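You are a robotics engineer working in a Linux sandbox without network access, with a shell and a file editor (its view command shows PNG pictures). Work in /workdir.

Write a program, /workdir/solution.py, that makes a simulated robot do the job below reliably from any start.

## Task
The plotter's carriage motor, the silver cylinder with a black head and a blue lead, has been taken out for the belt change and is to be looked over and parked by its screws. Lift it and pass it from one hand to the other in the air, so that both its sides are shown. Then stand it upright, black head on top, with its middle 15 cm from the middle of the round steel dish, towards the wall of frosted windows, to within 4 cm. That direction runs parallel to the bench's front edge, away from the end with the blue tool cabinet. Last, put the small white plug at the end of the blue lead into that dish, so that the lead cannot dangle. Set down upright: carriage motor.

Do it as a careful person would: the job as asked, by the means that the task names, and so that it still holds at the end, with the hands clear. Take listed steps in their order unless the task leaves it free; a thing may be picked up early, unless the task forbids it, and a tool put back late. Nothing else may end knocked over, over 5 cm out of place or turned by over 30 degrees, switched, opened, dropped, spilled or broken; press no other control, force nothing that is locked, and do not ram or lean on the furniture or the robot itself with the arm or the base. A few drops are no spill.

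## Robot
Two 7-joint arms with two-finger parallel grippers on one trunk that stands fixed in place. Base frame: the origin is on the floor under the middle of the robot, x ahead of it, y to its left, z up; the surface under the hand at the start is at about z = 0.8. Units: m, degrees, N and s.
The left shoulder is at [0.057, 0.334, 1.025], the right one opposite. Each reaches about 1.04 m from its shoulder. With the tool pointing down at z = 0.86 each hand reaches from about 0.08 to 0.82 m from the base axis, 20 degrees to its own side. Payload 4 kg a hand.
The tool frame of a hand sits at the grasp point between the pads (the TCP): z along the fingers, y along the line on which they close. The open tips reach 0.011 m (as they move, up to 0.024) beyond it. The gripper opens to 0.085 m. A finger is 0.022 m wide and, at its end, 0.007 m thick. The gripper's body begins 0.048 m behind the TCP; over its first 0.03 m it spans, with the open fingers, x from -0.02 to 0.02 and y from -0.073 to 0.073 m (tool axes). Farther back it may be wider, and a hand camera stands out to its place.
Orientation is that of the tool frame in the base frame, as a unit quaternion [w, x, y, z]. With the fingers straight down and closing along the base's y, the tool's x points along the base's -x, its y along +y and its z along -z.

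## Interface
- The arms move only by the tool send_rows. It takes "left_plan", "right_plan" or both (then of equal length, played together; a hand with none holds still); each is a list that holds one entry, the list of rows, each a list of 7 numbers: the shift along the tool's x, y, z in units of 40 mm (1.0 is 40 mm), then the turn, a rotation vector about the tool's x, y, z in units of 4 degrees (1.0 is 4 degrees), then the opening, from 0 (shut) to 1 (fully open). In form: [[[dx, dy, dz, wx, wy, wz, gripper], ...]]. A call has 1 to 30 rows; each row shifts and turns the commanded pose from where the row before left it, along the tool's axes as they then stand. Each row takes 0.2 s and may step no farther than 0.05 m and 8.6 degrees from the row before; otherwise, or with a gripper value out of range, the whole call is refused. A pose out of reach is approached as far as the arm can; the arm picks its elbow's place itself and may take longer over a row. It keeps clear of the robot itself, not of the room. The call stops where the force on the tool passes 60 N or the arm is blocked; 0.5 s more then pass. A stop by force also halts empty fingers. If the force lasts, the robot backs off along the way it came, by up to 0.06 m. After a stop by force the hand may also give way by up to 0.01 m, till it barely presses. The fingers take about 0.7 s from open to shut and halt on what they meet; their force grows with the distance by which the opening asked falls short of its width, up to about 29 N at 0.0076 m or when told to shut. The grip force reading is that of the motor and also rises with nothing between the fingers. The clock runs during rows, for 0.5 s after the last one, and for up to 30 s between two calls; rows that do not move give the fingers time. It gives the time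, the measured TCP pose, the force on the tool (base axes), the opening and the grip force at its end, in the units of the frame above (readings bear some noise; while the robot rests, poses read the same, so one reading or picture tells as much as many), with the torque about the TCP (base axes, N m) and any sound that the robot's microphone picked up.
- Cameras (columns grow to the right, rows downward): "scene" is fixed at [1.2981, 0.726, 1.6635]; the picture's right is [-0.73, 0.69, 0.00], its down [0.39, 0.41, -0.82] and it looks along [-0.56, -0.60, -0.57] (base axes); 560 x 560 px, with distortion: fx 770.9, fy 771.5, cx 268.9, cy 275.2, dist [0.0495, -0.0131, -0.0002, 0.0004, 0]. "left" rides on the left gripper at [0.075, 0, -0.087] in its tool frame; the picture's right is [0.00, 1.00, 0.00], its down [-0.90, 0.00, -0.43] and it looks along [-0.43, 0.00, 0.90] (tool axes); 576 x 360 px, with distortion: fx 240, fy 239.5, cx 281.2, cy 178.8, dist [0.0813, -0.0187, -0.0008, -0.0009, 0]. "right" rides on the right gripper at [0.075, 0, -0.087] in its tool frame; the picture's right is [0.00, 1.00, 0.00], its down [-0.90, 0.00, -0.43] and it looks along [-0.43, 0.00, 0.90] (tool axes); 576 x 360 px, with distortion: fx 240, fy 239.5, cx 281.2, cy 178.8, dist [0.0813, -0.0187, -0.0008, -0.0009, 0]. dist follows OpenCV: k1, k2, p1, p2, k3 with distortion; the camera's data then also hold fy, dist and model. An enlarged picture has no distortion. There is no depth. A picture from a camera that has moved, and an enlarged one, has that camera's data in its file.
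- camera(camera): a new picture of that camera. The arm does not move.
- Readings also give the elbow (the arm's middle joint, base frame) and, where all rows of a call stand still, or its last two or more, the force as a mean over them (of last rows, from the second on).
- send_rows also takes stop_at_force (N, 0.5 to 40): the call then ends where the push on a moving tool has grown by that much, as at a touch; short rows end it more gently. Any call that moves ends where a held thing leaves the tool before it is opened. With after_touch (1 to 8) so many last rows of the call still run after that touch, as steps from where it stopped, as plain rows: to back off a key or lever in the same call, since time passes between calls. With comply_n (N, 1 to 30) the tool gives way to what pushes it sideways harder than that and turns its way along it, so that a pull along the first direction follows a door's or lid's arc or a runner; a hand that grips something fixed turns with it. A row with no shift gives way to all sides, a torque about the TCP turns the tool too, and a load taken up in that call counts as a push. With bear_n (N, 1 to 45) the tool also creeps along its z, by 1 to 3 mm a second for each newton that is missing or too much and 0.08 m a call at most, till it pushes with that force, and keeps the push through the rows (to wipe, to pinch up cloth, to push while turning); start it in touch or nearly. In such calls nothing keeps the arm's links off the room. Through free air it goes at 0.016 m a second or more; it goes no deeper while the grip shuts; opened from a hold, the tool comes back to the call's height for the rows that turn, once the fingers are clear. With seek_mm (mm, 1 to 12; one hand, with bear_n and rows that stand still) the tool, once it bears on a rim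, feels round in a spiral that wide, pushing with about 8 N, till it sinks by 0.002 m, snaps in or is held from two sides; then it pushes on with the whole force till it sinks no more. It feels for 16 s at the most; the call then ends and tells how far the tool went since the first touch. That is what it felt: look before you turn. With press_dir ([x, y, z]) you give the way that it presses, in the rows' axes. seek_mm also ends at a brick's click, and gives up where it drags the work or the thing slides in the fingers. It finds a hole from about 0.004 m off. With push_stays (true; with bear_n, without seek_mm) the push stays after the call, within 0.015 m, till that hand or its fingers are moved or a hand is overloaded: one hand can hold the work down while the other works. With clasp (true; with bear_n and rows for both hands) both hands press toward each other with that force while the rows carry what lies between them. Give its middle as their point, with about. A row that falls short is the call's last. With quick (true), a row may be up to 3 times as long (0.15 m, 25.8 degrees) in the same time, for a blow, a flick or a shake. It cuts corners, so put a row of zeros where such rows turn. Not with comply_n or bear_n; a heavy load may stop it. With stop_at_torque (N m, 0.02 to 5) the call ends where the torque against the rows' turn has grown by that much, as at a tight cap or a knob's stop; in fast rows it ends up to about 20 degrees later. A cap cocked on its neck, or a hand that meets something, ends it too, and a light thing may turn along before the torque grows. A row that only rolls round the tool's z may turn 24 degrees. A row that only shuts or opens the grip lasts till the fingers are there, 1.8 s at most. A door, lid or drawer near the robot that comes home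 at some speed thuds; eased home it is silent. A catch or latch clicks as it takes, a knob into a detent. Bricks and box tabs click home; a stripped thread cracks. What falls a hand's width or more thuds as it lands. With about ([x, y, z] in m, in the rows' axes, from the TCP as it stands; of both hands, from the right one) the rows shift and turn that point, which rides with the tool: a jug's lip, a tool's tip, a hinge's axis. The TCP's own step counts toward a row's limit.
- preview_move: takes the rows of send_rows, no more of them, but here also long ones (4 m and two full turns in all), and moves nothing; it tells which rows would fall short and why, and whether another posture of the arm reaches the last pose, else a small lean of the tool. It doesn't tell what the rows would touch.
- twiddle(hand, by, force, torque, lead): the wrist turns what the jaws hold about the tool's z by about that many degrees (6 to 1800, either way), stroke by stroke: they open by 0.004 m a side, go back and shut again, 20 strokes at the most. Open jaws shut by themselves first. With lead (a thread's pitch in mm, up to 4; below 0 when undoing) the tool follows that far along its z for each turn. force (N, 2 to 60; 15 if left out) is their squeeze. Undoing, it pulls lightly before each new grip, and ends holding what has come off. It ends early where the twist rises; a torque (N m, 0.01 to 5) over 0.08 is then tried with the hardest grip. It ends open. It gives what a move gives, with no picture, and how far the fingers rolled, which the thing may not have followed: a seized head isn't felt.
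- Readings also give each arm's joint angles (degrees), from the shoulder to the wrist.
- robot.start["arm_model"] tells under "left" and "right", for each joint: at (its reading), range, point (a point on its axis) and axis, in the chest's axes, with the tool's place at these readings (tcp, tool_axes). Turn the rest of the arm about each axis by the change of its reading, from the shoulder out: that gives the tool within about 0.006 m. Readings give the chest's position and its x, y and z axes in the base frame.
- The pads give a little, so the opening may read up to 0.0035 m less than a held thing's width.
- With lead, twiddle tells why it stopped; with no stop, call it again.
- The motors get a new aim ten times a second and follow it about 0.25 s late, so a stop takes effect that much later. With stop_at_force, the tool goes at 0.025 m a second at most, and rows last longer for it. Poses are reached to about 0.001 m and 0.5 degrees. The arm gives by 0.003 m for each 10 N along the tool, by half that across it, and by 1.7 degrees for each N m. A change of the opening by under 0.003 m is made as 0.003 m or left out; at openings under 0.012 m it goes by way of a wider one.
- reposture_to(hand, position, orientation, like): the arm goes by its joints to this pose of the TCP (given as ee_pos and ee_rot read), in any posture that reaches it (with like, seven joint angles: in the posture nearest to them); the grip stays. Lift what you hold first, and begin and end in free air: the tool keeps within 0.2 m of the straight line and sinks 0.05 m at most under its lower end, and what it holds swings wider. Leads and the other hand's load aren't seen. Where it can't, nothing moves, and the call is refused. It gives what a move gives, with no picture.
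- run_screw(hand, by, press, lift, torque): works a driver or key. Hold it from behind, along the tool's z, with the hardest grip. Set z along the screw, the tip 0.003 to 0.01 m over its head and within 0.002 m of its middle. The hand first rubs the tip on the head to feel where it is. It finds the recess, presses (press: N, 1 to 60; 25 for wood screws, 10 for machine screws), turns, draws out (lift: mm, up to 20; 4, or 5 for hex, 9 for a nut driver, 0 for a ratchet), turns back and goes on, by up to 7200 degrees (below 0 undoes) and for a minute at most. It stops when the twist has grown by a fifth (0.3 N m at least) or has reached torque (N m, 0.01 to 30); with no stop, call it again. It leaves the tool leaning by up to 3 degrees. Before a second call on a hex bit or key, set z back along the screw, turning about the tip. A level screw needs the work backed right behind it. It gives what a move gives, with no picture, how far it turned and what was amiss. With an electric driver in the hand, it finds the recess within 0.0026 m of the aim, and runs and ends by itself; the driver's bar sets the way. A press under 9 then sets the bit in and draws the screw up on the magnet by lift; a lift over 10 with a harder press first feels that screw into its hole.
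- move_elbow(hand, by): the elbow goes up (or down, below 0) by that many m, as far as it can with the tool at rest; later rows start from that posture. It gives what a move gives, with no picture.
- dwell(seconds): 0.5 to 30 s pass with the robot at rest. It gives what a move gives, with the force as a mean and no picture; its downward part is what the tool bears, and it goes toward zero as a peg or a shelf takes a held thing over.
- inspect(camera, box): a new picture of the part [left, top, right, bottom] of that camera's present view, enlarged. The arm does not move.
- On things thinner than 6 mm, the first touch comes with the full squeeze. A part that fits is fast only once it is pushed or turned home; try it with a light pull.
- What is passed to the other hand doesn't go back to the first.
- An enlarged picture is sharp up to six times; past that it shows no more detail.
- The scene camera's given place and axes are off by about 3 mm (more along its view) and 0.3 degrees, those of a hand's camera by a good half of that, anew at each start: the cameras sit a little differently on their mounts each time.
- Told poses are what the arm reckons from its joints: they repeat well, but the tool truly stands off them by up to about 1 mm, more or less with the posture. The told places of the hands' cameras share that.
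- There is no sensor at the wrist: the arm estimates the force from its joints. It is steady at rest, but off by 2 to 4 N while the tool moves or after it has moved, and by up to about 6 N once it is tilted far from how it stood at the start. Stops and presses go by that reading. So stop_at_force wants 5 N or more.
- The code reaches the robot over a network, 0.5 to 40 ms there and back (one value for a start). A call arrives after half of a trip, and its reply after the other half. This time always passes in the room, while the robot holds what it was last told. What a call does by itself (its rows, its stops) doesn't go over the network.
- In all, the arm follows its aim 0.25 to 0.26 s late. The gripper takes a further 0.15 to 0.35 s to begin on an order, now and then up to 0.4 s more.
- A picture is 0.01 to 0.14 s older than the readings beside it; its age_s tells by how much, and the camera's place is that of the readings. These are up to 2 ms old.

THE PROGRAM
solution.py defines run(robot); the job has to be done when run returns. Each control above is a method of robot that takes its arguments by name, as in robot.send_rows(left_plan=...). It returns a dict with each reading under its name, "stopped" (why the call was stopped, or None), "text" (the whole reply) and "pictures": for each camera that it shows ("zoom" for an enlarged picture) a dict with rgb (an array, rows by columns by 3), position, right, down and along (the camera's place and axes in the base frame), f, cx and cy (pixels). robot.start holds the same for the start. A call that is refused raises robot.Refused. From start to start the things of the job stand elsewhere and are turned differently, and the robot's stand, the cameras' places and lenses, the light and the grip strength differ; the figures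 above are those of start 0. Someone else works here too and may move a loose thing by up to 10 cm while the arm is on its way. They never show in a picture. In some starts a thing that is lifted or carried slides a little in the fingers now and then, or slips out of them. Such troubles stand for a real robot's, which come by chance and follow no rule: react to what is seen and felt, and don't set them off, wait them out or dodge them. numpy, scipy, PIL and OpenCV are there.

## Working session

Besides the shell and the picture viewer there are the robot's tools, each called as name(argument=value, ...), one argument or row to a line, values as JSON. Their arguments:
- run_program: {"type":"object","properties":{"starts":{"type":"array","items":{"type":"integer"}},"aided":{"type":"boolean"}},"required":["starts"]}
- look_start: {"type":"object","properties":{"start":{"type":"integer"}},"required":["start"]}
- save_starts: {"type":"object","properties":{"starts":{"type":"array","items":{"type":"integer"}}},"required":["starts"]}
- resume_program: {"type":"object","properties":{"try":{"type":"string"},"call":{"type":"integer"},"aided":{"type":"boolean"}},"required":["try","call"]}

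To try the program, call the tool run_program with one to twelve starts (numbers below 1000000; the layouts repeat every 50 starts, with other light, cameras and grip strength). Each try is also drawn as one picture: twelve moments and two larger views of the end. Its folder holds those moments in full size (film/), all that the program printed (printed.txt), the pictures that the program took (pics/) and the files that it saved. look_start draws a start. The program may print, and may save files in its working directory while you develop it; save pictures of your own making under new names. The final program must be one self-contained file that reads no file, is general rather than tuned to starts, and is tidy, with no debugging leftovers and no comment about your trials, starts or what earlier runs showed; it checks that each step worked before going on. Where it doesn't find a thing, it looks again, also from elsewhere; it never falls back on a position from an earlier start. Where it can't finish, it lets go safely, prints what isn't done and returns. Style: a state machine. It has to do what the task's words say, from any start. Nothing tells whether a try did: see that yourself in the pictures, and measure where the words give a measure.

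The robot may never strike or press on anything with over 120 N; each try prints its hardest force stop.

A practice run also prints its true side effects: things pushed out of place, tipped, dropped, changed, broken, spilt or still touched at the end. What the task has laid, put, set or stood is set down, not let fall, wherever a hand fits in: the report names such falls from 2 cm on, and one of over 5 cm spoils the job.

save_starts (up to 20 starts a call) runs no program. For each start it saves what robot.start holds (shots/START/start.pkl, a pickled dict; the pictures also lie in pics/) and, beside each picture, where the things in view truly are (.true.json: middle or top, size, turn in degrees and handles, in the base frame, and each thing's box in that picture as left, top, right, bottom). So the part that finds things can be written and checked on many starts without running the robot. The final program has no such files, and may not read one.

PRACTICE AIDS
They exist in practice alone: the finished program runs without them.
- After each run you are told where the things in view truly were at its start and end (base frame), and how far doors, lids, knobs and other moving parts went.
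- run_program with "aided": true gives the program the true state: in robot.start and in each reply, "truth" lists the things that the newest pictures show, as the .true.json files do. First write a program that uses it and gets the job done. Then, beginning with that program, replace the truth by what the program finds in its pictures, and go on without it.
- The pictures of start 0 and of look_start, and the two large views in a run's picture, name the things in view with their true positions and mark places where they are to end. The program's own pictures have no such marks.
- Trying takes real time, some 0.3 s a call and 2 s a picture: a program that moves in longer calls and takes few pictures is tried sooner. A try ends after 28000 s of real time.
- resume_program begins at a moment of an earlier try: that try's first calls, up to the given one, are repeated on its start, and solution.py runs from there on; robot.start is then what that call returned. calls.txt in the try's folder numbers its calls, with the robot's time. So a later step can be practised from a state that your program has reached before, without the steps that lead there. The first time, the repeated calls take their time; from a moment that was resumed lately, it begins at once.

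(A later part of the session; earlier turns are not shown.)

```bash
cd /workdir; cat parts/40_planning.py
```

```text
# ------------------------------------------------------------------------------------- planning

Grip = namedtuple("Grip", "cost hold way")                    # the way holds the offsets that lead in to the hold
Pick = namedtuple("Pick", "cost hand grip joints")
Lay = namedtuple("Lay", "plug_bearing final_yaw curl")        # how to lay out a lead of that curl from the spot
Trip = namedtuple("Trip", "cost path")                        # the path holds poses of the thing that is carried
Route = namedtuple("Route", "cost path lay joints handover")  # the joints at its end, and the other hand's Pick there

STRAIGHT_WAY = [shift(z=-back) for back in (0.10, 0.07, 0.045, 0.02, 0.0)]
FLAT_WAY = [shift(up, 0, -back) for up, back in ((0.11, 0.18), (0.05, 0.13), (0.005, 0.08), (0, 0.04), (0, 0))]
STEEP_WAY = [shift(up, 0, -back) for up, back in ((0.11, 0.16), (0.06, 0.11), (0.03, 0.07), (0.008, 0.035), (0, 0))]
CAN_STYLES = ((0.044, 12, 0.012), (0.036, 18, 0.008), (0.032, 27, 0.006))  # height, pitch, distance from the axis
HEAD_AZIMUTH = 62
LAYS = (Lay(-22, 135, UNCURLED), Lay(112, -10, UNCURLED), Lay(112, 35, CLOCKWISE), Lay(-35, 65, ANTICLOCKWISE))
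CARRY_HEIGHT, HANG_HEIGHT, TOUCH_HEIGHT = 0.10, 0.33, 0.24
PASSING_PLACES = ((0.05, 0), (0, 0), (0.03, 12), (0, 22))  # distance from the spot, tilt
PLUG_DISTANCE, PLUG_HEIGHT = 0.195, 0.045


def crowding(room):
    """The cost of passing something with this much room."""
    return np.inf if room < 0.004 else 2 * max(0.0, 1 - room / 0.012) ** 2


def ranked(options):
    return sorted((option for option in options if option and np.isfinite(option.cost)), key=lambda option: option.cost)


def dearer(option, cost):
    return option._replace(cost=option.cost + cost)


def cheapest(options):
    return next(iter(ranked(options)), None)


def motor_grip(hold, way, extra=0.0):
    room = min(OPEN_HAND.clearance([hold @ step for step in subdivide(way, 2)], MOTOR_SKIN),
               1.0 if on_head(hold) else CAN_HAND.clearance([hold], HEAD_SKIN))
    return Grip(crowding(room) + extra, hold, way)


def can_grips():
    """Grips on the can from the side, with the camera towards the head."""
    return ranked(motor_grip(shift(z=height) @ aim(azimuth, pitch) @ shift(z=-depth), way)
                  for height, pitch, depth in CAN_STYLES for azimuth in range(0, 360, 10)
                  for way in (STEEP_WAY, FLAT_WAY))


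def head_grips():
    """Grips on the head from above, across the two sides that its bracket leaves free."""
    return ranked(motor_grip(shift(z=height) @ aim(HEAD_AZIMUTH, pitch, camera_up), STRAIGHT_WAY, extra)
                  for height, extra in ((0.097, 0), (0.102, 1))
                  for camera_up in (False, True) for pitch in (90, 78, 102))


def plug_grips():
    """Grips across the plug, upright or leaning along it, with the finger tips just off the bench.

    A skewed grip reaches further and turns the plug into line as it closes.
    """
    grips = []
    for pitch, skew in [(90, 0), *itertools.product((75, 60, 48), (0, -25, 25))]:
        sine, cosine = np.sin(np.radians(pitch)), np.cos(np.radians(pitch))
        low = tip_reach(PLUG_WIDTH) * sine + 0.011 * cosine
        for azimuth, camera_up in itertools.product((skew, skew + 180), (True, False)):
            back = -heading(azimuth) * 0.8 * (low - 0.006) * cosine / sine
            hold = shift(*back) @ raised(aim(azimuth, pitch, camera_up), low + 0.002)
            grips.append(Grip((90 - pitch) / 60 + abs(skew) / 20, hold, STRAIGHT_WAY))
    return grips


def way_out(hold):
    """Tool poses, in the motor's frame, by which the opened hand leaves it."""
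    if on_head(hold):
        return [hold, hold, raised(hold, 0.07)]
    dip = np.degrees(np.clip(hold[2, 3] - 0.05, 0, 0.012) / 0.11)
    below_head = hold @ shift(z=-0.11) @ turn(y=-dip) @ shift(z=0.11)
    return [hold, below_head, shift(*-0.10 * heading(bearing(hold[:3, 2]))) @ below_head]


def tool_path(path, hold):
    """The poses of a tool that carries the motor along the path and then leaves it."""
    return [motor @ hold for motor in path] + [path[-1] @ tool for tool in way_out(hold)[1:]]


def sharing_cost(giving, grip):
    """The cost of one hand coming in to the head while the other holds the can and then leaves it."""
    giver = carry(giving, CAN_HAND.skin)
    return grip.cost + crowding(0.002 + min(
        OPEN_HAND.clearance([grip.hold @ step for step in grip.way[1:]], giver),
        HEAD_HAND.clearance([grip.hold], giver),
        OPEN_HAND.clearance(subdivide(way_out(giving), 2), carry(grip.hold, HEAD_HAND.skin))))


def lead_cost(lay, turned):
    """The cost of a yaw at which the lead would have to pass under the can to reach the plug."""
    return (wrap(lay.plug_bearing - turned - lay.curl) / (75 if lay.curl == UNCURLED else 42)) ** 4


def round_motor(point, motor):
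    """The bearing of a point from the motor, counted without a jump on the side where the lead leaves."""
    cut = yaw(motor) + 10
    return (bearing(point - motor[:3, 3]) - cut) % 360 + cut


def lead_entry(plug, motor, dish):
    """Where the lead will cross the rim of the dish: towards the motor, on the side that the plug comes round."""
    side = np.sign(round_motor(dish[:3, 3], motor) - round_motor(plug[:3, 3], motor))
    return dish[:3, 3] + DISH_RADIUS * heading(bearing(motor[:3, 3] - dish[:3, 3]) + 45 * side)


def winding_cost(plug, motor, turned):
    """The cost of turning the plug further into a hook of its lead, which makes a loop that springs back."""
    hook = wrap(yaw(plug) - round_motor(plug[:3, 3], motor))
    return max(0, abs(hook) - 90) * max(0, np.sign(hook) * turned + 90) / 60 ** 2


def standing_at(spot, turned):
    """The upright pose that has the spot midway between the motor's shaft and its middle."""
    return on_bench(spot) @ turn(z=turned) @ shift(*-MOTOR_MIDDLE[:2] / 2)


class Planner:
    """Chooses hands, grips and paths, by reach and by the room they leave."""

    def __init__(self, chains):
        self.chains, self.bench = chains, None
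        self.can_grips, self.head_grips, self.plug_grips = can_grips(), head_grips(), plug_grips()
        self.spot = None              # where the motor is to stand
        self.curl = UNCURLED          # of the lead, as it lies before the motor is lifted
        self.failed = []              # tool poses that a hand could not reach
        self.failed_lays = Counter()  # lays after which the motor has to be stood anew

    def mistrust(self, tool):
        """The cost of trying again what has failed."""
        return 1.5 * sum(np.less(apart(tool, failed), (0.06, 14)).all() for failed in self.failed)

    def awkwardness(self, hand, tool):
        """A mild cost for fingers that do not point away from the shoulder."""
        outward = heading(bearing(tool[:3, 3] - self.chains[hand].shoulder))
        return 0.6 * (np.linalg.norm(tool[:2, 2]) - tool[:3, 2] @ outward) + self.mistrust(tool)

    def unfitness(self, lay):
        """The cost of laying the lead against its curl, or in a way that has failed."""
        return abs(lay.curl - self.curl) / 30 + 2.5 * self.failed_lays[lay]

    def picks(self, hand, grips, thing, shape):
        """The ways to take hold of a thing at this pose and lift it, cheapest first."""
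        paths = [[thing @ grip.hold @ step for step in grip.way] for grip in grips]
        joints, strains = self.chains[hand].solve([path[-1] for path in paths])
        strains = np.maximum(strains, self.chains[hand].follow([path[::-1] for path in paths], joints)[1])
        return ranked(Pick(strain + grip.cost + self.awkwardness(hand, path[-1])
                           + self.bench.hindrance(shape, subdivide(path, 2)), hand, grip, posture)
                      for grip, path, posture, strain in zip(grips, paths, joints, strains) if np.isfinite(strain))

    def landing(self, hand, hold, joints, ends):
        """The best way to one of the ends, each a cost, a pose and the bearing from which to come in low."""
        trips = []
        for cost, end, side in ends:
            run_up = shift(*0.03 * heading(side)) @ end
            trips.append(Trip(cost + self.mistrust(end @ hold),
                              [raised(run_up, 0.06), raised(run_up, 0.025), raised(end, 0.02), end]))
        strains = self.chains[hand].follow([tool_path(trip.path, hold) for trip in trips], joints)[1]
        return cheapest(dearer(trip, self.bench.hindrance(OPEN_HAND, tool_path(trip.path[-1:], hold)))
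                        for trip in ranked(map(dearer, trips, strains))[:60])

    def stand(self, hand, hold, joints, lay):
        """The best way to stand the held motor at the spot."""
        costs = {turned: lead_cost(lay, turned) + (wrap(turned - lay.final_yaw) / 60) ** 2
                 for turned in range(0, 360, 15) if lead_cost(lay, turned) < 6}
        return self.landing(hand, hold, joints, [(cost, standing_at(self.spot, turned), lay.plug_bearing)
                                                 for turned, cost in costs.items()])

    def put_down(self, hand, hold, motor, joints):
        """The best way to stand the held motor on any free place near it."""
        places = [on_bench(motor[:3, 3] + (x, y, 0)) for x in (-0.08, 0, 0.08, 0.16) for y in np.arange(-2, 3) * 0.08]
        ends = [place @ turn(z=turned) for place in places + [on_bench(self.spot)]
                if self.bench.is_free(place[:3, 3], 0.085) for turned in range(0, 360, 24)]
        return self.landing(hand, hold, joints, [(np.dot(apart(end, motor), (6, 1 / 90)), end, yaw(end) + 180)
                                                 for end in ends if apart(end, motor)[1] < lean(motor) + 75])

    def routes(self, hand, hold, motor, joints, laid, endings):
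        """Routes that end in the air near the spot. Unless the lead is laid, they first hang it and lay it out.

        An ending is a distance from the spot towards the plug and a tilt towards the other arm.
        """
        across = heading(bearing(self.chains[OTHER[hand]].shoulder - self.spot) + 90)
        top = raised(motor, BENCH_Z + HANG_HEIGHT - motor[2, 3])
        routes = []
        for lay, turned in itertools.product([laid] if laid else LAYS, range(0, 360, 15)):
            outward = heading(lay.plug_bearing)
            over = on_bench(self.spot + PLUG_DISTANCE * outward) @ turn(z=turned) @ shift(*-2 * LEAD_EXIT[:2])
            hang = [] if laid else [top, raised(over, HANG_HEIGHT), raised(over, TOUCH_HEIGHT)]
            swing = apart(motor, over)[1]
            for distance, tilt in endings if lead_cost(lay, turned) < 4 and swing < 150 else []:
                place = raised(on_bench(self.spot + distance * outward), CARRY_HEIGHT)
                end = place @ turn(*tilt * across) @ turn(z=turned)
                cost = (self.unfitness(lay) + lead_cost(lay, turned) + tilt / 60 + swing / 200
                        + self.awkwardness(hand, end @ hold))
                routes.append(Route(cost, [*hang, end], lay, None, None))
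        postures, strains = self.chains[hand].follow([tool_path(route.path, hold) for route in routes], joints)
        return ranked(dearer(route, strain)._replace(joints=posture)
                      for route, posture, strain in zip(routes, postures, strains))

    def route_to_pass(self, giver, hold, motor, joints, laid=None):
        """The best route to a place where the other hand can take the head and from where it can stand the motor."""
        taker, options = OTHER[giver], []
        grips = ranked(grip._replace(cost=sharing_cost(hold, grip)) for grip in self.head_grips)[:6]
        routes = self.routes(giver, hold, motor, joints, laid, PASSING_PLACES)[:40] if grips else []
        for grip in grips if routes else []:
            postures, strains = self.chains[taker].solve([route.path[-1] @ grip.hold @ grip.way[0] for route in routes])
            offers = ranked(dearer(route, grip.cost + strain)._replace(handover=Pick(0, taker, grip, posture))
                            for route, posture, strain in zip(routes, postures, strains))
            for offer in offers[:2]:
                stand = self.stand(taker, grip.hold, offer.handover.joints, offer.lay)
                options.append(stand and dearer(offer, stand.cost))
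        return cheapest(options)

    def route_to_stand(self, hand, hold, motor, joints, laid=None):
        """The best route after which the same hand can stand the motor."""
        options = []
        for route in self.routes(hand, hold, motor, joints, laid, ((0.05, 0),))[:4]:
            stand = self.stand(hand, hold, route.joints, route.lay)
            options.append(stand and dearer(route, stand.cost))
        return cheapest(options)

    def pick_for(self, hands, motor, go_on):
        """The best pick of the motor after which go_on finds a way."""
        candidates, options = [], []
        for hand in hands:
            picks = self.picks(hand, self.can_grips, motor, OPEN_HAND)[:30]
            if go_on == self.route_to_pass:
                picks = ranked(dearer(pick, min(sharing_cost(pick.grip.hold, grip) for grip in self.head_grips))
                               for pick in picks)
            candidates += picks[:8]
        for pick in ranked(candidates):
            if not options or pick.cost + 0.8 < cheapest(options).cost:
                way = go_on(pick.hand, pick.grip.hold, raised(motor, CARRY_HEIGHT), pick.joints)
                options += [dearer(pick, way.cost)] if way else []
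        return cheapest(options)

    def motor_pick(self, motor, receiver):
        """The pick that takes the job furthest. Once the motor has been passed, the receiver handles it if it can."""
        aims = [([receiver], self.route_to_stand), ([receiver], self.put_down)] if receiver else []
        aims += [(HANDS, self.route_to_pass), (HANDS, self.route_to_stand), (HANDS, self.put_down)]
        return next(filter(None, (self.pick_for(hands, motor, go_on) for hands, go_on in aims)), None)

    def plug_trip(self, hand, hold, plug, joints, motor, dish, places):
        """The best way to carry the plug to a place in the dish, round the side of the motor that the lead is on.

        The plug should end well past the rim, so that the stiff lead does not hold it off the floor.
        """
        trips, shares = [], np.linspace(0, 1, 7)
        for rank, place in enumerate(carry(dish, places)):
            ends = plug[:3, 3], place
            angles = np.linspace(*[round_motor(end, motor) for end in ends], len(shares))
            radii = np.linspace(*[np.linalg.norm((end - motor[:3, 3])[:2]) for end in ends], len(shares))
            radii[1:-1] = np.maximum(radii[1:-1], 0.13)
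            for turned in range(-180, 181, 20):
                path = [raised(on_bench(motor[:3, 3] + radius * heading(angle)), PLUG_HEIGHT)
                        @ turn(z=yaw(plug) + share * turned) for share, angle, radius in zip(shares, angles, radii)]
                past_middle = (place - dish[:3, 3]) @ path[-1][:3, 0]
                cost = (1.5 * rank + max(0, 0.005 - past_middle) / 0.012 + abs(turned) / 360
                        + (wrap(yaw(plug) + turned - angles[-1]) / 90) ** 2 + winding_cost(plug, motor, turned))
                trips.append(Trip(cost, [*path, raised(path[-1], DISH_FLOOR + 0.008 - PLUG_HEIGHT)]))
        strains = self.chains[hand].follow([trip.path @ hold for trip in trips], joints)[1]
        return cheapest(dearer(trip, self.mistrust(trip.path[-1] @ hold)
                               + self.bench.hindrance(LAYING_HAND, trip.path @ hold))
                        for trip in ranked(map(dearer, trips, strains))[:30])

    def plug_pick(self, plug, motor, dish, preferred):
        """The best pick of the plug from which it can be carried to the dish."""
        options = []
        for pick in ranked(dearer(pick, hand != preferred)
                           for hand in HANDS for pick in self.picks(hand, self.plug_grips, plug, PLUG_HAND)):
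            if not options or pick.cost + 0.5 < cheapest(options).cost:
                trip = self.plug_trip(pick.hand, pick.grip.hold, plug, pick.joints, motor, dish, [(0, 0, 0)])
                options += [dearer(pick, trip.cost)] if trip else []
        return cheapest(options)
```

```bash
cd /workdir; python - <<'E'
import glob,cv2,numpy as np,json
ts=[]
for n in (41,42,50,51,55,56,60,61,75,76,82,83,84,85,91,92):
    f=f'runs/031_start912218/pics/{n:03d}_zoom.png'
    im=cv2.resize(cv2.imread(f),(460,288));cv2.putText(im,str(n),(4,16),0,.55,(0,255,0),2);ts.append(im)
cv2.imwrite('view/a.png',np.vstack([np.hstack(ts[i:i+4]) for i in range(0,len(ts),4)]))
E
ls runs/031_start912218/film
```

```text
00_0s.png
01_61s.png
02_112s.png
03_156s.png
04_227s.png
05_318s.png
06_437s.png
07_577s.png
08_643s.png
09_738s.png
10_873s.png
11_949s.png
```

View /workdir/view/a.png

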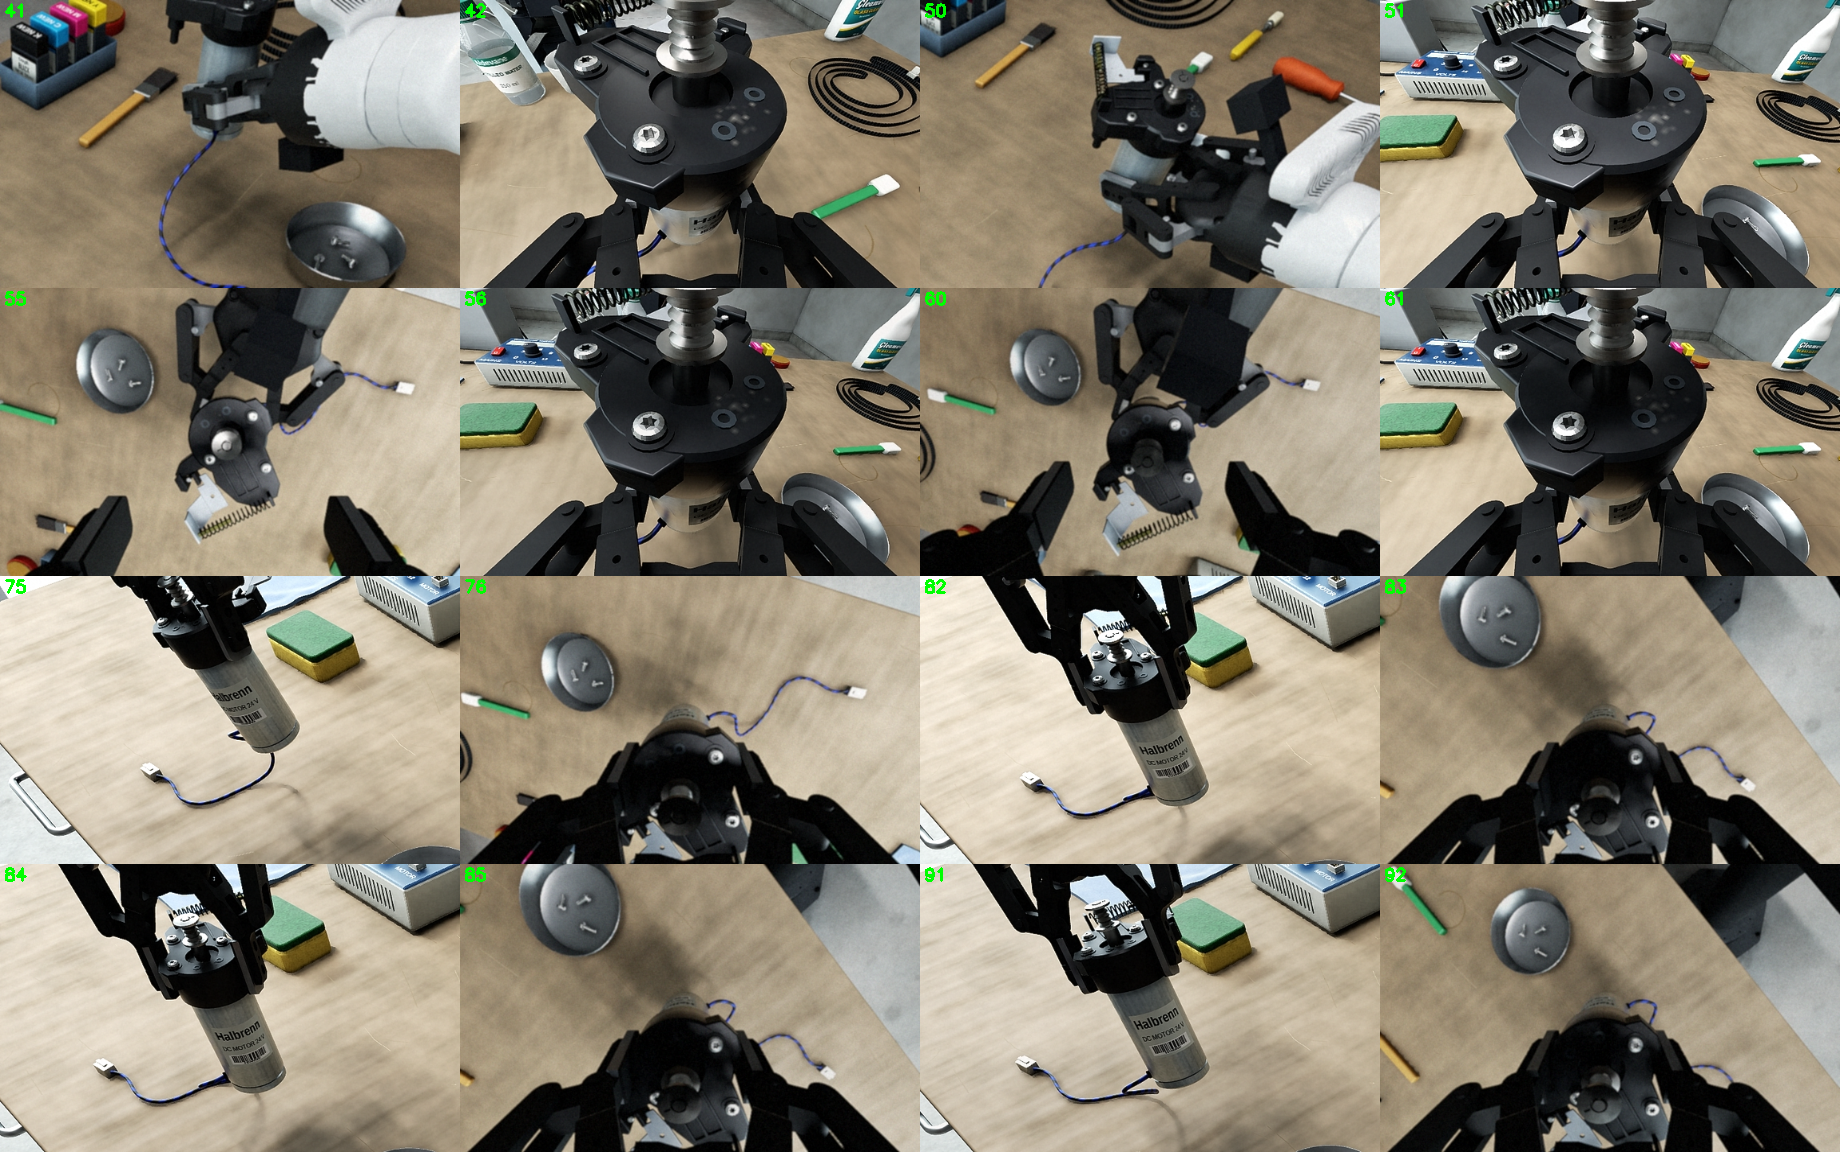

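```bash
cd /workdir; cat dev/build.sh; ls parts dev; cat parts/9*.py 2>/dev/null | head -150
```

```text
#!/bin/bash
cd /workdir
if [ "$1" = final ]; then cat parts/*.py > solution.py; else cat parts/*.py dev/rec.py dev/wrap.py ${1:+dev/$1.py} > solution.py; fi
python -c "import solution" && wc -l solution.py
dev:
base.py
build.sh
c1.py
c2.py
c3.py
c4.py
col.py
common.py
curl.py
d1.py
d2.py
d3.py
drop.py
e1.py
e10.py
e11.py
e12.py
e13.py
e14.py
e15.py
e16.py
e17.py
e18.py
e19.py
e2.py
e20.py
e3.py
e4.py
e5.py
e6.py
e7.py
e8.py
e9.py
ends.py
ends2.py
env.py
exp2.py
exp3.py
exp_lib.py
f1.py
f2.py
final_v1.py
final_v2.py
final_v3.py
geo.py
geo2.py
geo3.py
geo4.py
k1.py
meas.py
meas2.py
meas3.py
p1.py
p10.py
p11.py
p12.py
p13.py
p2.py
p3.py
p4.py
p5.py
p6.py
p7.py
p8.py
p9.py
parts_v2
places.py
plan_test.py
plug_cand.py
plug_hide.py
plugscores.py
probe.py
probe_tail.py
proof.py
radial.py
rec.py
screws.py
show.py
strip.py
sub.py
t1.py
topdown.py
v1.py
wind.py
wrap.py

parts:
10_geometry.py
20_robot.py
30_views.py
32_fitting.py
33_eyes.py
35_finding.py
40_planning.py
50_job.py
```

```bash
cd /workdir; cat dev/rec.py dev/wrap.py; cat parts/20_robot.py; cat parts/32_fitting.py
```

```text
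import pickle as _pickle
class Recorder:
    """dev: wraps rig.call, keeps pictures with truth"""
    def __init__(s,rig):
        s.rig=rig;s.inner=rig.call;rig.call=s.call;s.tag='start';s.truth={};s.f=open('rec.pkl','wb');s.log=open('log.txt','w');s.last={};s.screws={};s.warned=0
        s.take(rig.readings)
    def take(s,r):
        for x in r.get('truth',[]):
            if x['name']=='cover screw' and 'steel parts dish' in s.truth:
                d=(np.array(x['centre'])-s.truth['steel parts dish']['centre'])[:2]*1000;k=int(np.argmin(np.linalg.norm(d-[(-10,-3),(10,-19),(9,22)],axis=1)));s.screws[k]=(d.round().tolist(),x['yaw'])
        if 'truth' in r: s.last={x['name']:x for x in r['truth']};s.truth.update(s.last)
        for cam,p in (r.get('pictures') or {}).items():
            q=dict(p);q['rgb']=cv2.imencode('.png',p['rgb'])[1]
            _pickle.dump(dict(tag=s.tag,cam=cam,pic=q,t=s.rig.readings['t'],tools={h:s.rig.tool(h) for h in HANDS},widths={h:s.rig.width(h) for h in HANDS},truth=dict(s.truth),fresh=list(s.last)),s.f);s.f.flush()
    def call(s,control,**a):
        try: r=s.inner(control,**a)
        except Exception as e: s.say('REFUSED',control,str(e)[:200]);raise
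        if control in('camera','inspect'): s.take(r)
        elif 'truth' in r: s.truth.update({x['name']:x for x in r['truth']})
        for h in HANDS:
            j=r.get(h+'_joint angles');e=r.get(h+'_elbow')
            if j and control not in('camera','inspect') and (e[2]<1.12 or abs(j[2])>75 or max(map(abs,j))>170) and s.warned!=(s.tag,h): s.warned=(s.tag,h);s.say('POSTURE',h,np.round(j).astype(int).tolist(),e)
        if r.get('stopped'): s.say('STOPPED',control,r['stopped'][:110])
        return r
    def say(s,*a): print('%.1f'%s.rig.readings['t'],s.tag,*a,file=s.log,flush=True)
_MARKS={'left mount screw':(-20.0,-8.0,108),'right mount screw':(18.5,7.5,108),'rear mount screw':(-11,30.5,108)}
def true_motor(t):
    m=t['carriage motor']
    if m['tilt']<1: return shift(*m['centre'])@turn(z=m['yaw'])@shift(*-MOTOR_MIDDLE)
    ax=np.array(t['motor pulley']['axis'],float);ax/=np.linalg.norm(ax);piv=np.array(t['motor pulley']['pivot'])
    d=np.array(m['centre'])-piv;d-=ax*(d@ax);d/=np.linalg.norm(d)
    R=np.column_stack([d,np.cross(ax,d),ax])@turn(z=-bearing(MOTOR_MIDDLE))[:3,:3]
    return pose(R,m['centre'])@shift(*-MOTOR_MIDDLE)
def true_plug(t):
    p=t['motor lead plug'];c=np.array(p['centre']);a=p['yaw']
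    if 'motor lead' in t:
        b=bearing(c-np.array(t['motor lead']['corners'][-1]))
        if abs(wrap(a-b))>90: a+=180
    return shift(c[0],c[1],c[2]-0.006)@turn(z=a)

def _fm(M): return 'None' if M is None else '%s y%d t%.0f'%(np.round(M[:3,3]*1000).astype(int).tolist(),yaw(M),lean(M))
def _err(M,T,at=(0,0,0.097)):
    d=(carry(M,at)-carry(T,at))*1000;r=rotation_between(T,M);return 'err(%.0f,%.0f,%.0f t%.0f y%.0f)'%(*d,np.hypot(r[0],r[1]),r[2])
def run(robot):
    import time,traceback
    job=Job(robot);rec=Recorder(job.rig);trace=[];G=globals()
    def wrap_state(name):
        f=getattr(job,name)
        def g():
            rec.tag='%s%d'%(name,job.visits[State[name.upper()]]);c=time.process_time();r=f();trace.append(name[0]+name.partition('_')[2][:1])
            t=rec.truth;s='-> %s cpu %.0f w %.4f %.4f'%(r and r.name,time.process_time()-c,job.rig.width('left'),job.rig.width('right'))
            if 'carriage motor' in t: s+=' true M '+_fm(true_motor(t))
            if 'motor lead plug' in t: s+=' P %s'%t['motor lead plug']['centre']
            if name=='survey' and job.motor is not None: s+=' seen '+_fm(job.motor)+' foot %.1f'%(job.foot_height*1000)
            rec.say(s);return r
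        setattr(job,name,g)
    for st in State:
        if st is not State.ENDED: wrap_state(st.name.lower())
    def wrap_fit(name,what):
        f=G['_o_'+name]=G.get('_o_'+name,G[name])
        def g(*a,**k):
            depth[0]+=1;r=f(*a,**k);depth[0]-=1
            if depth[0]: return r
            for q in (r if isinstance(r,list) else [r]):
                t=rec.truth;e=''
                try:
                    if what=='M': e=_err(q.pose,true_motor(t))
                    if what=='P': e=_err(q.pose,true_plug(t),(0,0,0))
                    if what=='D': e=_err(q.pose,on_bench(t['steel parts dish']['centre']),(0,0,0))
                except Exception: pass
                rec.say('  ',name,'%.2f'%q.score,_fm(q.pose),e)
            return r
        G[name]=g
    depth=[0]
    for n,w in _FITS:
        if n in G: wrap_fit(n,w)
    def wrap_plan(name):
        f=getattr(job.planner,name)
        def g(*a,**k):
            pd[0]+=1;r=f(*a,**k);pd[0]-=1
            if not pd[0]:
                d='None' if r is None else '%.1f'%r.cost
                if isinstance(r,Pick): d+=' %s az%d p%d'%(r.hand,bearing(r.grip.hold[:3,2]),lean(r.grip.hold)-89.5)
                if isinstance(r,(Route,Trip)): d+=' end '+_fm(r.path[-1])
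                if isinstance(r,Route): d+=' lay%s j%s'%(tuple(r.lay),np.degrees(r.joints).astype(int).tolist())+(' take z%d tilt%d'%(r.handover.grip.hold[2,3]*1000,lean(r.handover.grip.hold)) if r.handover else '')
                rec.say('  PLAN',name,d)
                if r is None and name!='x':
                    b=job.planner.bench;_pickle.dump(dict(name=name,args=[tuple(x) if isinstance(x,Lay) else x for x in a],spot=job.planner.spot,heights=b.heights,things=b.things),open('none_%s_%s.pkl'%(rec.tag,name),'wb'))
            return r
        setattr(job.planner,name,g)
    pd=[0];pm=robot.preview_move
    def fs(hand,path):
        r=pm(**{hand+'_plan':[job.rig._rows(hand,[job.rig.tool(hand),*path])]});x=Rig.falls_short(job.rig,hand,path)
        if x or 'short' in r['text'] and not said: rec.say('  PREVIEW',x,r['text'][:200],{k:v for k,v in r.items() if 'short' in k});said.append(1)
        return x
    said=[];job.rig.falls_short=fs
    for n in('motor_pick','route_to_pass','route_to_stand','stand','put_down','plug_pick','plug_trip'): wrap_plan(n)
    if 'dev_hook' in G: dev_hook(job,rec)
    try: job.run()
    except Exception: print(traceback.format_exc()[-900:]);rec.say(traceback.format_exc())
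    print(' '.join(trace),'t%.0f'%job.rig.readings['t']);rec.say('SCREWS',sorted(rec.screws.items()));rec.say('TRACE',' '.join(trace))
_FITS=[('dish_candidates','D'),('fit_dish','D'),('standing_candidates','M'),('fit_standing_motor','M'),('fit_resting_motor','M'),('fit_lying_motor','M'),('fit_held_motor','M'),('fit_plug','P')]

# ---------------------------------------------------------------------------------------- robot

def offsets(starts, goals):
    """The shifts and the rotation vectors, in radians, that take many poses to their goals."""
    twists = Rotation.from_matrix(goals[:, :3, :3] @ starts[:, :3, :3].transpose(0, 2, 1)).as_rotvec()
    return np.c_[goals[:, :3, 3] - starts[:, :3, 3], twists]


class Chain:
    """Kinematics of one arm, for many postures at once."""

    REST = np.radians([0, 45, -15, 80, 0, 0, 0])
    PULL = np.array([0, 0, 0.02, 0, 0.006, 0.006, 0.006]) ** 2
    SEEDS = np.radians([[0, 45, -15, 80, roll, bend, 0] for roll in (-60, 60) for bend in (-60, 60)])

    def __init__(self, model, chest):
        self.zero = np.radians(model["at"])
        self.axes = np.array(model["axis"]) @ chest[:3, :3].T
        self.axes /= np.linalg.norm(self.axes, axis=1, keepdims=True)
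        self.pivots = carry(chest, model["point"])
        self.tool = chest @ pose(np.array(model["tool_axes"]).T, model["tcp"])
        self.low, self.high = np.radians(model["range"]).T
        self.shoulder = self.pivots[1]

    def forward(self, joints):
        """Tool poses, joint axes and joint positions."""
        frame = np.tile(np.eye(4), (len(joints), 1, 1))
        axes, pivots = [], []
        for axis, pivot, angle in zip(self.axes, self.pivots, (joints - self.zero).T):
            axes.append(frame[:, :3, :3] @ axis)
            pivots.append(frame[:, :3, :3] @ pivot + frame[:, :3, 3])
            frame[:, :3, :3] = frame[:, :3, :3] @ Rotation.from_rotvec(np.outer(angle, axis)).as_matrix()
            frame[:, :3, 3] = pivots[-1] - frame[:, :3, :3] @ pivot
        return frame @ self.tool, np.stack(axes, 1), np.stack(pivots, 1)

    def track(self, goals, joints, rounds, pull=np.zeros(7)):
        """Postures near the given ones that reach the goals, and their strain (infinite if none does)."""
        for _ in range(rounds):
            tools, axes, pivots = self.forward(joints)
            error = offsets(tools, goals) * (1, 1, 1, 0.25, 0.25, 0.25)
            slopes = np.concatenate([np.cross(axes, tools[:, None, :3, 3] - pivots), 0.25 * axes], 2)
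            stiffness = slopes @ slopes.transpose(0, 2, 1) + np.diag(pull + 4e-4)
            drive = slopes @ error[..., None] + (pull * (self.REST - joints))[..., None]
            step = np.linalg.solve(stiffness, drive)[..., 0]
            step /= np.maximum(1, np.abs(step).max(1, keepdims=True) / 0.5)
            joints = np.clip(joints + step, self.low + 0.05, self.high - 0.05)
        near_limits = (np.maximum(0, 1 - np.minimum(joints - self.low, self.high - joints) / 0.45) ** 2).sum(1)
        straight_wrist = np.maximum(0, 1 - np.abs(joints[:, 5]) / 0.35) ** 2
        low_elbow = np.maximum(0, 1.25 - pivots[:, 3, 2])
        miss = np.maximum(0, np.linalg.norm(error, axis=1) / 0.003 - 1)
        return joints, np.where(miss < 2, near_limits + 2 * straight_wrist + 6 * low_elbow + 2 * miss, np.inf)

    def solve(self, goals):
        """The least strained posture for each goal, and that strain."""
        goals, count = np.asarray(goals), len(self.SEEDS)
        joints, strain = self.track(np.repeat(goals, count, 0), np.tile(self.SEEDS, (len(goals), 1)), 30, self.PULL)
        best = strain.reshape(-1, count).argmin(1) + count * np.arange(len(goals))
        return joints[best], strain[best]

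    def follow(self, paths, joints):
        """The postures after straight moves along each path, all of equal length, and the worst strain on the way."""
        joints, worst = np.broadcast_to(joints, (len(paths), 7)), np.zeros(len(paths))
        tools = self.forward(joints)[0] if paths else None
        for goals in zip(*paths):
            legs = offsets(tools, np.array(goals))
            steps = int(np.linalg.norm(legs * (1, 1, 1, 0.25, 0.25, 0.25), axis=1).max() / 0.04) + 1
            for _ in range(steps):
                tools[:, :3, :3] = Rotation.from_rotvec(legs[:, 3:] / steps).as_matrix() @ tools[:, :3, :3]
                tools[:, :3, 3] += legs[:, :3] / steps
                joints, strain = self.track(tools, joints, 4)
                worst = np.maximum(worst, strain)
        return joints, worst


class Rig:
    """The robot, with its latest readings."""

    ROW_TIME, ROW_SHIFT, ROW_TURN, MOST_ROWS = 0.2, 0.04, 4.0, 30

    def __init__(self, robot):
        self.robot, self.readings = robot, dict(robot.start)
        chest = pose(np.array(self.readings["chest axes"]).T, self.readings["chest position"])
        self.chains = {hand: Chain(self.readings["arm_model"][hand], chest) for hand in HANDS}
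        self.openings = {hand: 1.0 for hand in HANDS}

    def call(self, control, **arguments):
        reply = getattr(self.robot, control)(**arguments)
        self.readings.update(reply)
        return reply

    def tool(self, hand):
        rotation = Rotation.from_quat(np.roll(self.readings[hand + "_ee_rot"], -1))
        return pose(rotation.as_matrix(), self.readings[hand + "_ee_pos"])

    def joints(self, hand):
        return np.radians(self.readings[hand + "_joint angles"])

    def width(self, hand):
        return self.readings[hand + "_width"]

    def _rows(self, hand, poses):
        rows = []
        for here, there in zip(poses, poses[1:]):
            step = (inverse(here) @ there)[:3, 3] / self.ROW_SHIFT
            rows.append([*step.tolist(), *(rotation_between(here, there) / self.ROW_TURN).tolist(),
                         self.openings[hand]])
        return rows

    def move_both(self, goals, speed=0.15, **options):
        """Move hands straight to their goals, easing in and out. Returns why it stopped early, or None."""
        starts = {hand: self.tool(hand) for hand in goals}
        distance, angle = np.max([apart(starts[hand], goals[hand]) for hand in goals], axis=0)
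        count = int(np.ceil(max(distance / speed, angle / min(36, 300 * speed)) / self.ROW_TIME)) + 2
        pace = np.minimum(3, np.minimum(np.arange(1, count + 1), np.arange(count, 0, -1)))
        shares = np.r_[0, np.cumsum(pace)] / pace.sum()
        plans = {hand: self._rows(hand, [blend(starts[hand], goals[hand], share) for share in shares])
                 for hand in goals}
        for first in range(0, count, self.MOST_ROWS):
            part = {hand + "_plan": [rows[first:first + self.MOST_ROWS]] for hand, rows in plans.items()}
            stopped = self.call("send_rows", **part, **options)["stopped"]
            if stopped:
                return stopped
        return None

    def move(self, hand, goal, speed=0.15, **options):
        return self.move_both({hand: goal}, speed, **options)

    def falls_short(self, hand, path):
        """Whether the robot foresees that it could not follow these poses."""
        plan = {hand + "_plan": [self._rows(hand, [self.tool(hand), *path])]}
        return bool(self.robot.preview_move(**plan).get(hand + " hand would fall short"))

    def reposture(self, hand, goal, joints):
        """Go to a pose in free air by way of the joints. Returns whether the arm got there."""
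        orientation = np.roll(Rotation.from_matrix(goal[:3, :3]).as_quat(), 1)
        try:
            self.call("reposture_to", hand=hand, position=goal[:3, 3].tolist(),
                      orientation=orientation.tolist(), like=np.degrees(joints).tolist())
        except self.robot.Refused:
            return False
        return self.at(hand, goal)

    def at(self, hand, goal, distance=0.01, angle=4.0):
        off_by, turned_by = apart(self.tool(hand), goal)
        return off_by < distance and turned_by < angle

    def grip(self, hand, *widths):
        """Drive the fingers to each of these widths in turn. Returns the width that is read then."""
        shares = [float(np.clip(width / FULL_OPENING, 0, 1)) for width in widths]
        self.call("send_rows", **{hand + "_plan": [[[0, 0, 0, 0, 0, 0, share] for share in shares]]})
        self.openings[hand] = shares[-1]
        return self.width(hand)



# -------------------------------------------------------------------------------------- fitting

Fit = namedtuple("Fit", "score pose")


class Outline:
    """Probes along the visible edges of a model, as one view shows it near some pose."""

    def __init__(self, view, parts, guess):
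        self.view = view
        eye = carry(inverse(guess), view.frame[:3, 3])
        self.scale = view.focal[0] / max(view.depth(carry(guess, parts[0][1].max(0) * (0, 0, 1))), 0.05)
        parts = sorted(parts, key=lambda part: -abs(part[1][:, 2].mean() - eye[2]))
        canvas, probes = np.full(view.shape, len(parts), np.uint8), []
        for index, (_, corners) in enumerate(parts):
            view.paint(canvas, carry(guess, corners), index)
            probes.append(self._around(corners, guess, index))
        self.points, self.normals, owners = map(np.concatenate, zip(*probes))
        labels = np.array([label for label, _ in parts] + [-1])
        pixels = view.project(carry(guess, self.points))
        inside, outside = (labels[ndimage.map_coordinates(canvas, beside.T[::-1], order=0, mode="nearest")]
                           for beside in (pixels - 1.5 * self.normals, pixels + 2 * self.normals))
        keep = (inside == labels[owners]) & (outside != inside) & (inside != MIXED) & (outside != MIXED)
        keep &= np.isfinite(look_up(view.bare, pixels[None])[0])
        self.points, self.normals, self.labels = self.points[keep], self.normals[keep], inside[keep]

    def _around(self, corners, guess, index):
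        pixels = self.view.project(carry(guess, corners))
        hull = cv2.convexHull(pixels.astype(np.float32), returnPoints=False)[:, 0]
        hull = np.r_[hull, hull[0]]
        sides = np.diff(pixels[hull], axis=0)
        lengths = np.linalg.norm(sides, axis=1) + 1e-9
        marks = np.r_[0, np.cumsum(lengths)]
        places = np.interp(np.arange(0.001, marks[-1] / self.scale, 0.003) * self.scale, marks, np.arange(len(hull)))
        side, share = places.astype(int), places[:, None] % 1
        points = corners[hull[side]] * (1 - share) + corners[hull[side + 1]] * share
        return points, (sides[:, ::-1] * (1, -1) / lengths[:, None])[side], np.full(len(side), index)

    def contrast(self, poses, blur):
        """For each pose, the summed step in looks from outside the edges to inside them."""
        if not len(self.points):
            return np.zeros(len(poses))
        reach = float(np.clip(np.round(blur * self.scale), 1, 24))
        pixels = self.view.project(self.points @ poses[:, :3, :3].transpose(0, 2, 1) + poses[:, None, :3, 3])
        looks = self.view.soft_looks(0.6 * reach)
        step = look_up(looks, pixels - reach * self.normals) - look_up(looks, pixels + reach * self.normals)
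        return np.nansum(np.minimum(step[:, np.arange(len(self.points)), self.labels], 0.6), axis=1) / 0.6


def agreement(outlines, poses, blur):
    return sum(outline.contrast(poses, blur) for outline in outlines) / (sum(len(o.points) for o in outlines) + 10)


def displaced(guess, frame, changes):
    """The guess, shifted and turned in the given frame by each row of changes."""
    moves = np.tile(np.eye(4), (len(changes), 1, 1))
    moves[:, :3, :3], moves[:, :3, 3] = Rotation.from_rotvec(changes[:, 3:], degrees=True).as_matrix(), changes[:, :3]
    return frame @ moves @ inverse(frame) @ guess


def refine(views, parts, guess, doubt, frame=None, blurs=(0.006, 0.003, 0.0018), rounds=7):
    """The pose near the guess that fits the views best.

    doubt says how far the guess may be off along and about the axes of the frame (by default its own).
    """
    frame, doubt = guess if frame is None else frame, np.array(doubt)
    random = np.random.default_rng(0)
    mean, scatter = np.zeros(6), np.eye(6)
    for blur in blurs:
        outlines = [Outline(view, parts, displaced(guess, frame, mean[None] * doubt)[0]) for view in views]
        for _ in range(rounds):
            trials = np.vstack([mean, random.multivariate_normal(mean, scatter, 90)])
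            scores = agreement(outlines, displaced(guess, frame, trials * doubt), blur)
            best = trials[np.argsort(0.002 * (trials ** 2).sum(1) - scores)[:12]] - mean
            mean, scatter = mean + best.mean(0), 0.35 * scatter + 0.65 * best.T @ best / len(best)
        scatter = scatter + 0.02 * np.eye(6)
    found = displaced(guess, frame, mean[None] * doubt)
    return Fit(float(agreement([Outline(view, parts, found[0]) for view in views], found, blurs[-1])[0]), found[0])


def best_first(fits):
    return sorted(fits, key=lambda fit: -fit.score)


def best_of(fits):
    return max(fits, key=lambda fit: fit.score, default=Fit(0.0, None))
```

```bash
cd /workdir; dev/build.sh
```

```text
1667 solution.py
```

run_program(
  starts=[912218],
  aided=true,
)

```text
start 912218: the program ran to its end; ended at 264 s after 159 calls; force stops 0; side effects: none; picture: runs/032_start912218/film.png
truly, at the start (base frame, m): carriage motor middle [0.73, -0.031, 0.859], turned -58.0 degrees; service bench top [0.72, 0.07, 0.8], turned -90.0 degrees; motor lead plug middle [0.527, 0.001, 0.806], turned 122.0 degrees; steel parts dish middle [0.58, -0.08, 0.813], turned -90.0 degrees; cover screw middle [0.57, -0.083, 0.807], turned -135.0 degrees; cover screw middle [0.59, -0.099, 0.807], turned 100.0 degrees; left mount screw middle [0.696, -0.015, 0.908], turned -58.0 degrees; motor pulley middle [0.712, -0.03, 0.92], turned to -0.0 degrees (shut 0.0, open 360.0); cover screw middle [0.589, -0.058, 0.807], turned -130.0 degrees; sponge middle [0.735, 0.35, 0.816]; motor lead middle [0.639, 0.046, 0.803]; tension spring middle [0.77, -0.022, 0.912], turned -58.0 degrees; star screwdriver middle [0.534, -0.35, 0.813], turned -90.0 degrees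; foam swab middle [0.695, -0.242, 0.806], turned -87.0 degrees; middle bench drawer middle [0.56, 0.07, 0.691], slid to 0.0 (shut 0.0, open 0.33); left bench drawer middle [0.56, 0.491, 0.691], slid to 0.0 (shut 0.0, open 0.33)
truly, at the end (base frame, m): carriage motor middle [0.585, 0.057, 0.859], turned -2.0 degrees; service bench top [0.72, 0.07, 0.8], turned -90.0 degrees; motor lead plug middle [0.571, -0.065, 0.813], turned 133.0 degrees; steel parts dish middle [0.58, -0.08, 0.813], turned -90.0 degrees; star screwdriver middle [0.534, -0.35, 0.813], turned -90.0 degrees
truly, parts that move: motor pulley turns from 0 (shut) to 360 (open) degrees: -0 at the start, -0 to -0 on the way, -0 at the end; middle bench drawer slides from 0 (shut) to 330 (open) mm: 0 at the start, 0 to 0 on the way, 0 at the end; left bench drawer slides from 0 (shut) to 330 (open) mm: 0 at the start, 0 to 0 on the way, 0 at the end; volts dial turns from 0 (shut) to 240 (open) degrees: 0 at the start, 0 to 0 on the way, 0 at the end; tester power switch turns from -12 (shut) to 12 (open) degrees: -12 at the start, -12 to -12 on the way, -12 at the end; right bench drawer slides from 0 (shut) to 330 (open) mm: 0 at the start, 0 to 0 on the way, 0 at the end
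s fm cm pm sm s fp lp s f t264
```

```bash
cd /workdir; cat parts/33_eyes.py; grep -n "def fit_held_motor" -A22 parts/35_finding.py; cat dev/probe.py | head -30; grep -n "stand_motor\|pass_motor" runs/032_start912218/log.txt
```

```text
class Eyes:
    """Takes pictures. The open fingers in the first ones show how each hand camera sits on its mount."""

    def __init__(self, rig):
        self.rig, self.samples = rig, rig.readings["pictures"]
        self.told = {hand: inverse(rig.tool(hand)) @ Lens.frame_of(self.samples[hand]) for hand in HANDS}
        self.mounts = dict(self.told)
        self.finger_views = {hand: [View(self.told[hand], self.samples[hand], [])] for hand in HANDS}

    def _calibrate(self, hand, picture):
        self.finger_views[hand].append(View(self.told[hand], picture, []))
        fingers = refine(self.finger_views[hand], FINGER_PARTS, np.eye(4), (0.003, 0.003, 0.003, 0, 0, 0),
                         blurs=(0.003, 0.0015, 0.001, 0.001))
        if fingers.score > 0.4 and np.linalg.norm(fingers.pose[:3, 3]) < 0.008:
            self.mounts[hand] = inverse(fingers.pose) @ self.told[hand]

    def lens(self, camera):
        sample = self.samples[camera]
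        return Lens(self.rig.tool(camera) @ self.mounts[camera] if camera in HANDS else Lens.frame_of(sample), sample)

    def _view(self, camera, picture, depth):
        """The view in a new picture, in which the hands hide whatever lies beyond the depth."""
        lens, frame = self.lens(camera), Lens.frame_of(picture)
        frame[:3, 3] = lens.frame[:3, 3]
        boxes = [carry(self.rig.tool(hand), corners)
                 for hand in HANDS for corners in Gripper(min(self.rig.width(hand), FULL_OPENING)).corners]
        return View(frame, picture, [box for box in boxes if lens.depth(box).mean() < depth])

    def wide(self, camera):
        picture = self.rig.call("camera", camera=camera)["pictures"][camera]
        if camera in HANDS and self.rig.openings[camera] == 1 and len(self.finger_views[camera]) < 4:
            self._calibrate(camera, picture)
        return self._view(camera, picture, np.inf)

    def close_up(self, hand, point, radius):
        """An enlarged view of the ball about the point."""
        lens = self.lens(hand)
        size, depth = np.array(lens.shape[::-1]), max(lens.depth(point), 0.05)
        half = size * np.clip(lens.focal[1] * radius / depth / size[1], 1 / 12, 1 / 2)
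        middle = np.clip(lens.project(point), half, size - half)
        box = np.rint([*(middle - half), *(middle + half)]).astype(int).tolist()
        return self._view(hand, self.rig.call("inspect", camera=hand, box=box)["pictures"]["zoom"], depth)
98:def fit_held_motor(views, tool, hold):
99-    """Where the motor is now, given the hold that the hand last had on it."""
100-    holds = [hold] if on_head(hold) else subdivide([hold, seated(hold)], 2)
101-    return best_of(refine(views, MOTOR_PARTS, tool @ inverse(guess), (0.005, 0.0015, 0.005, 3, 5, 3), tool)
102-                   for guess in holds)
103-
104-
105-def plug_candidates(views, motor, dish):
106-    """Small white spots within the lead's reach, other than on the motor or in the dish."""
107-    points = plane_around(motor[:3, 3], 0.33, 0.003, 0.008)
108-    whiteness = spot_contrast(looks_at(views, WHITE, points), 2, (5, 7))
109-    from_motor, from_dish = (np.linalg.norm(points - thing[:3, 3], axis=2) for thing in (motor, dish))
110-    return peaks(whiteness * (from_motor > 0.03) * (from_motor < 0.32) * (from_dish > DISH_RADIUS), points, 6, 4)
111-
112-
113-def lead_at(views, points):
114-    """The share of these points at which the blue lead shows."""
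115-    return float(mean_of([view.read(view.blue, points) for view in views]).mean())
116-
117-
118-def lead_curl(views, motor):
119-    """The bearing, in the motor's frame, to which its lead tends: round one side of the can, or straight out."""
120-    views = [view.hide([carry(motor, corners) for _, corners in MOTOR_PARTS]) for view in views]

def run(robot):
    rig=Rig(robot);rig.openings={'left':0.0,'right':1.0};rec=Recorder(rig);h='left'
    def snap(tag):
        rec.tag=tag;rig.call('inspect',camera='scene',box=BOX);M=true_motor(rec.truth);rec.say(np.round(M[:3,3]*1000,1),'%.0f %.1f'%(yaw(M),lean(M)),np.round((inverse(M)@rig.tool(h))[:3,3]*1000,1),rig.force(h),rig.width(h))
    p=rig.call('camera',camera='scene')['pictures']['scene'];c=Lens(Lens.frame_of(p),p).project(np.array([.5,.06,.86]));BOX=[int(c[0]-80),int(c[1]-70),int(c[0]+80),int(c[1]+70)]
    snap('s');w=rig.width(h);T=rig.tool(h)
    rig.grip(h,*(w+m for m in(.002,.002,.002)));snap('s')
    rig.grip(h,*(w+m for m in(.008,.014,.02)));snap('s')
    for k in range(1,6):
        rig.move(h,shift(*-0.015*k*heading(bearing(T[:3,2])))@T,.06);snap('s')
21:88.0 pass_motor1    fit_held_motor 0.61 [568, 96, 900] y-44 t12 err(0,-0,1 t1 y0)
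22:94.8 pass_motor1    fit_held_motor 0.68 [567, 96, 901] y-44 t13 err(0,1,2 t1 y1)
23:97.9 pass_motor1    fit_held_motor 0.66 [567, 97, 901] y-44 t13 err(-0,1,2 t1 y-1)
24:126.8 pass_motor1 -> STAND_MOTOR cpu 1 w 0.0592 0.0847 true M [566, 96, 897] y-45 t12 P [0.482, 0.281, 0.806]
25:126.8 stand_motor1    fit_held_motor 0.40 [568, 109, 899] y-43 t11 err(-0,1,1 t7 y1)
26:126.8 stand_motor1    dish_candidates 0.47 [578, -80, 800] y0 t0 err(-2,0,0 t0 y0)
27:126.8 stand_motor1    dish_candidates 0.22 [993, -88, 800] y0 t0 err(413,-8,0 t0 y0)
28:126.8 stand_motor1    dish_candidates 0.18 [334, -386, 800] y0 t0 err(-246,-306,0 t0 y0)
29:126.8 stand_motor1    fit_dish 0.47 [578, -80, 800] y0 t0 err(-2,0,0 t0 y0)
30:126.8 stand_motor1   PLAN stand 0.1 end [571, 65, 800] y-15 t0
31:131.0 stand_motor1    fit_held_motor 0.37 [569, 103, 856] y-16 t6 err(2,5,-5 t11 y-4)
32:136.6 stand_motor1 STOPPED send_rows stopped in row 9 (left hand): the force on the tool changed by as much as was asked; the commanded pose now li
33:144.2 stand_motor1 -> SURVEY cpu 1 w 0.0796 0.0847 true M [573, 43, 800] y-2 t0 P [0.48, 0.289, 0.806]
```

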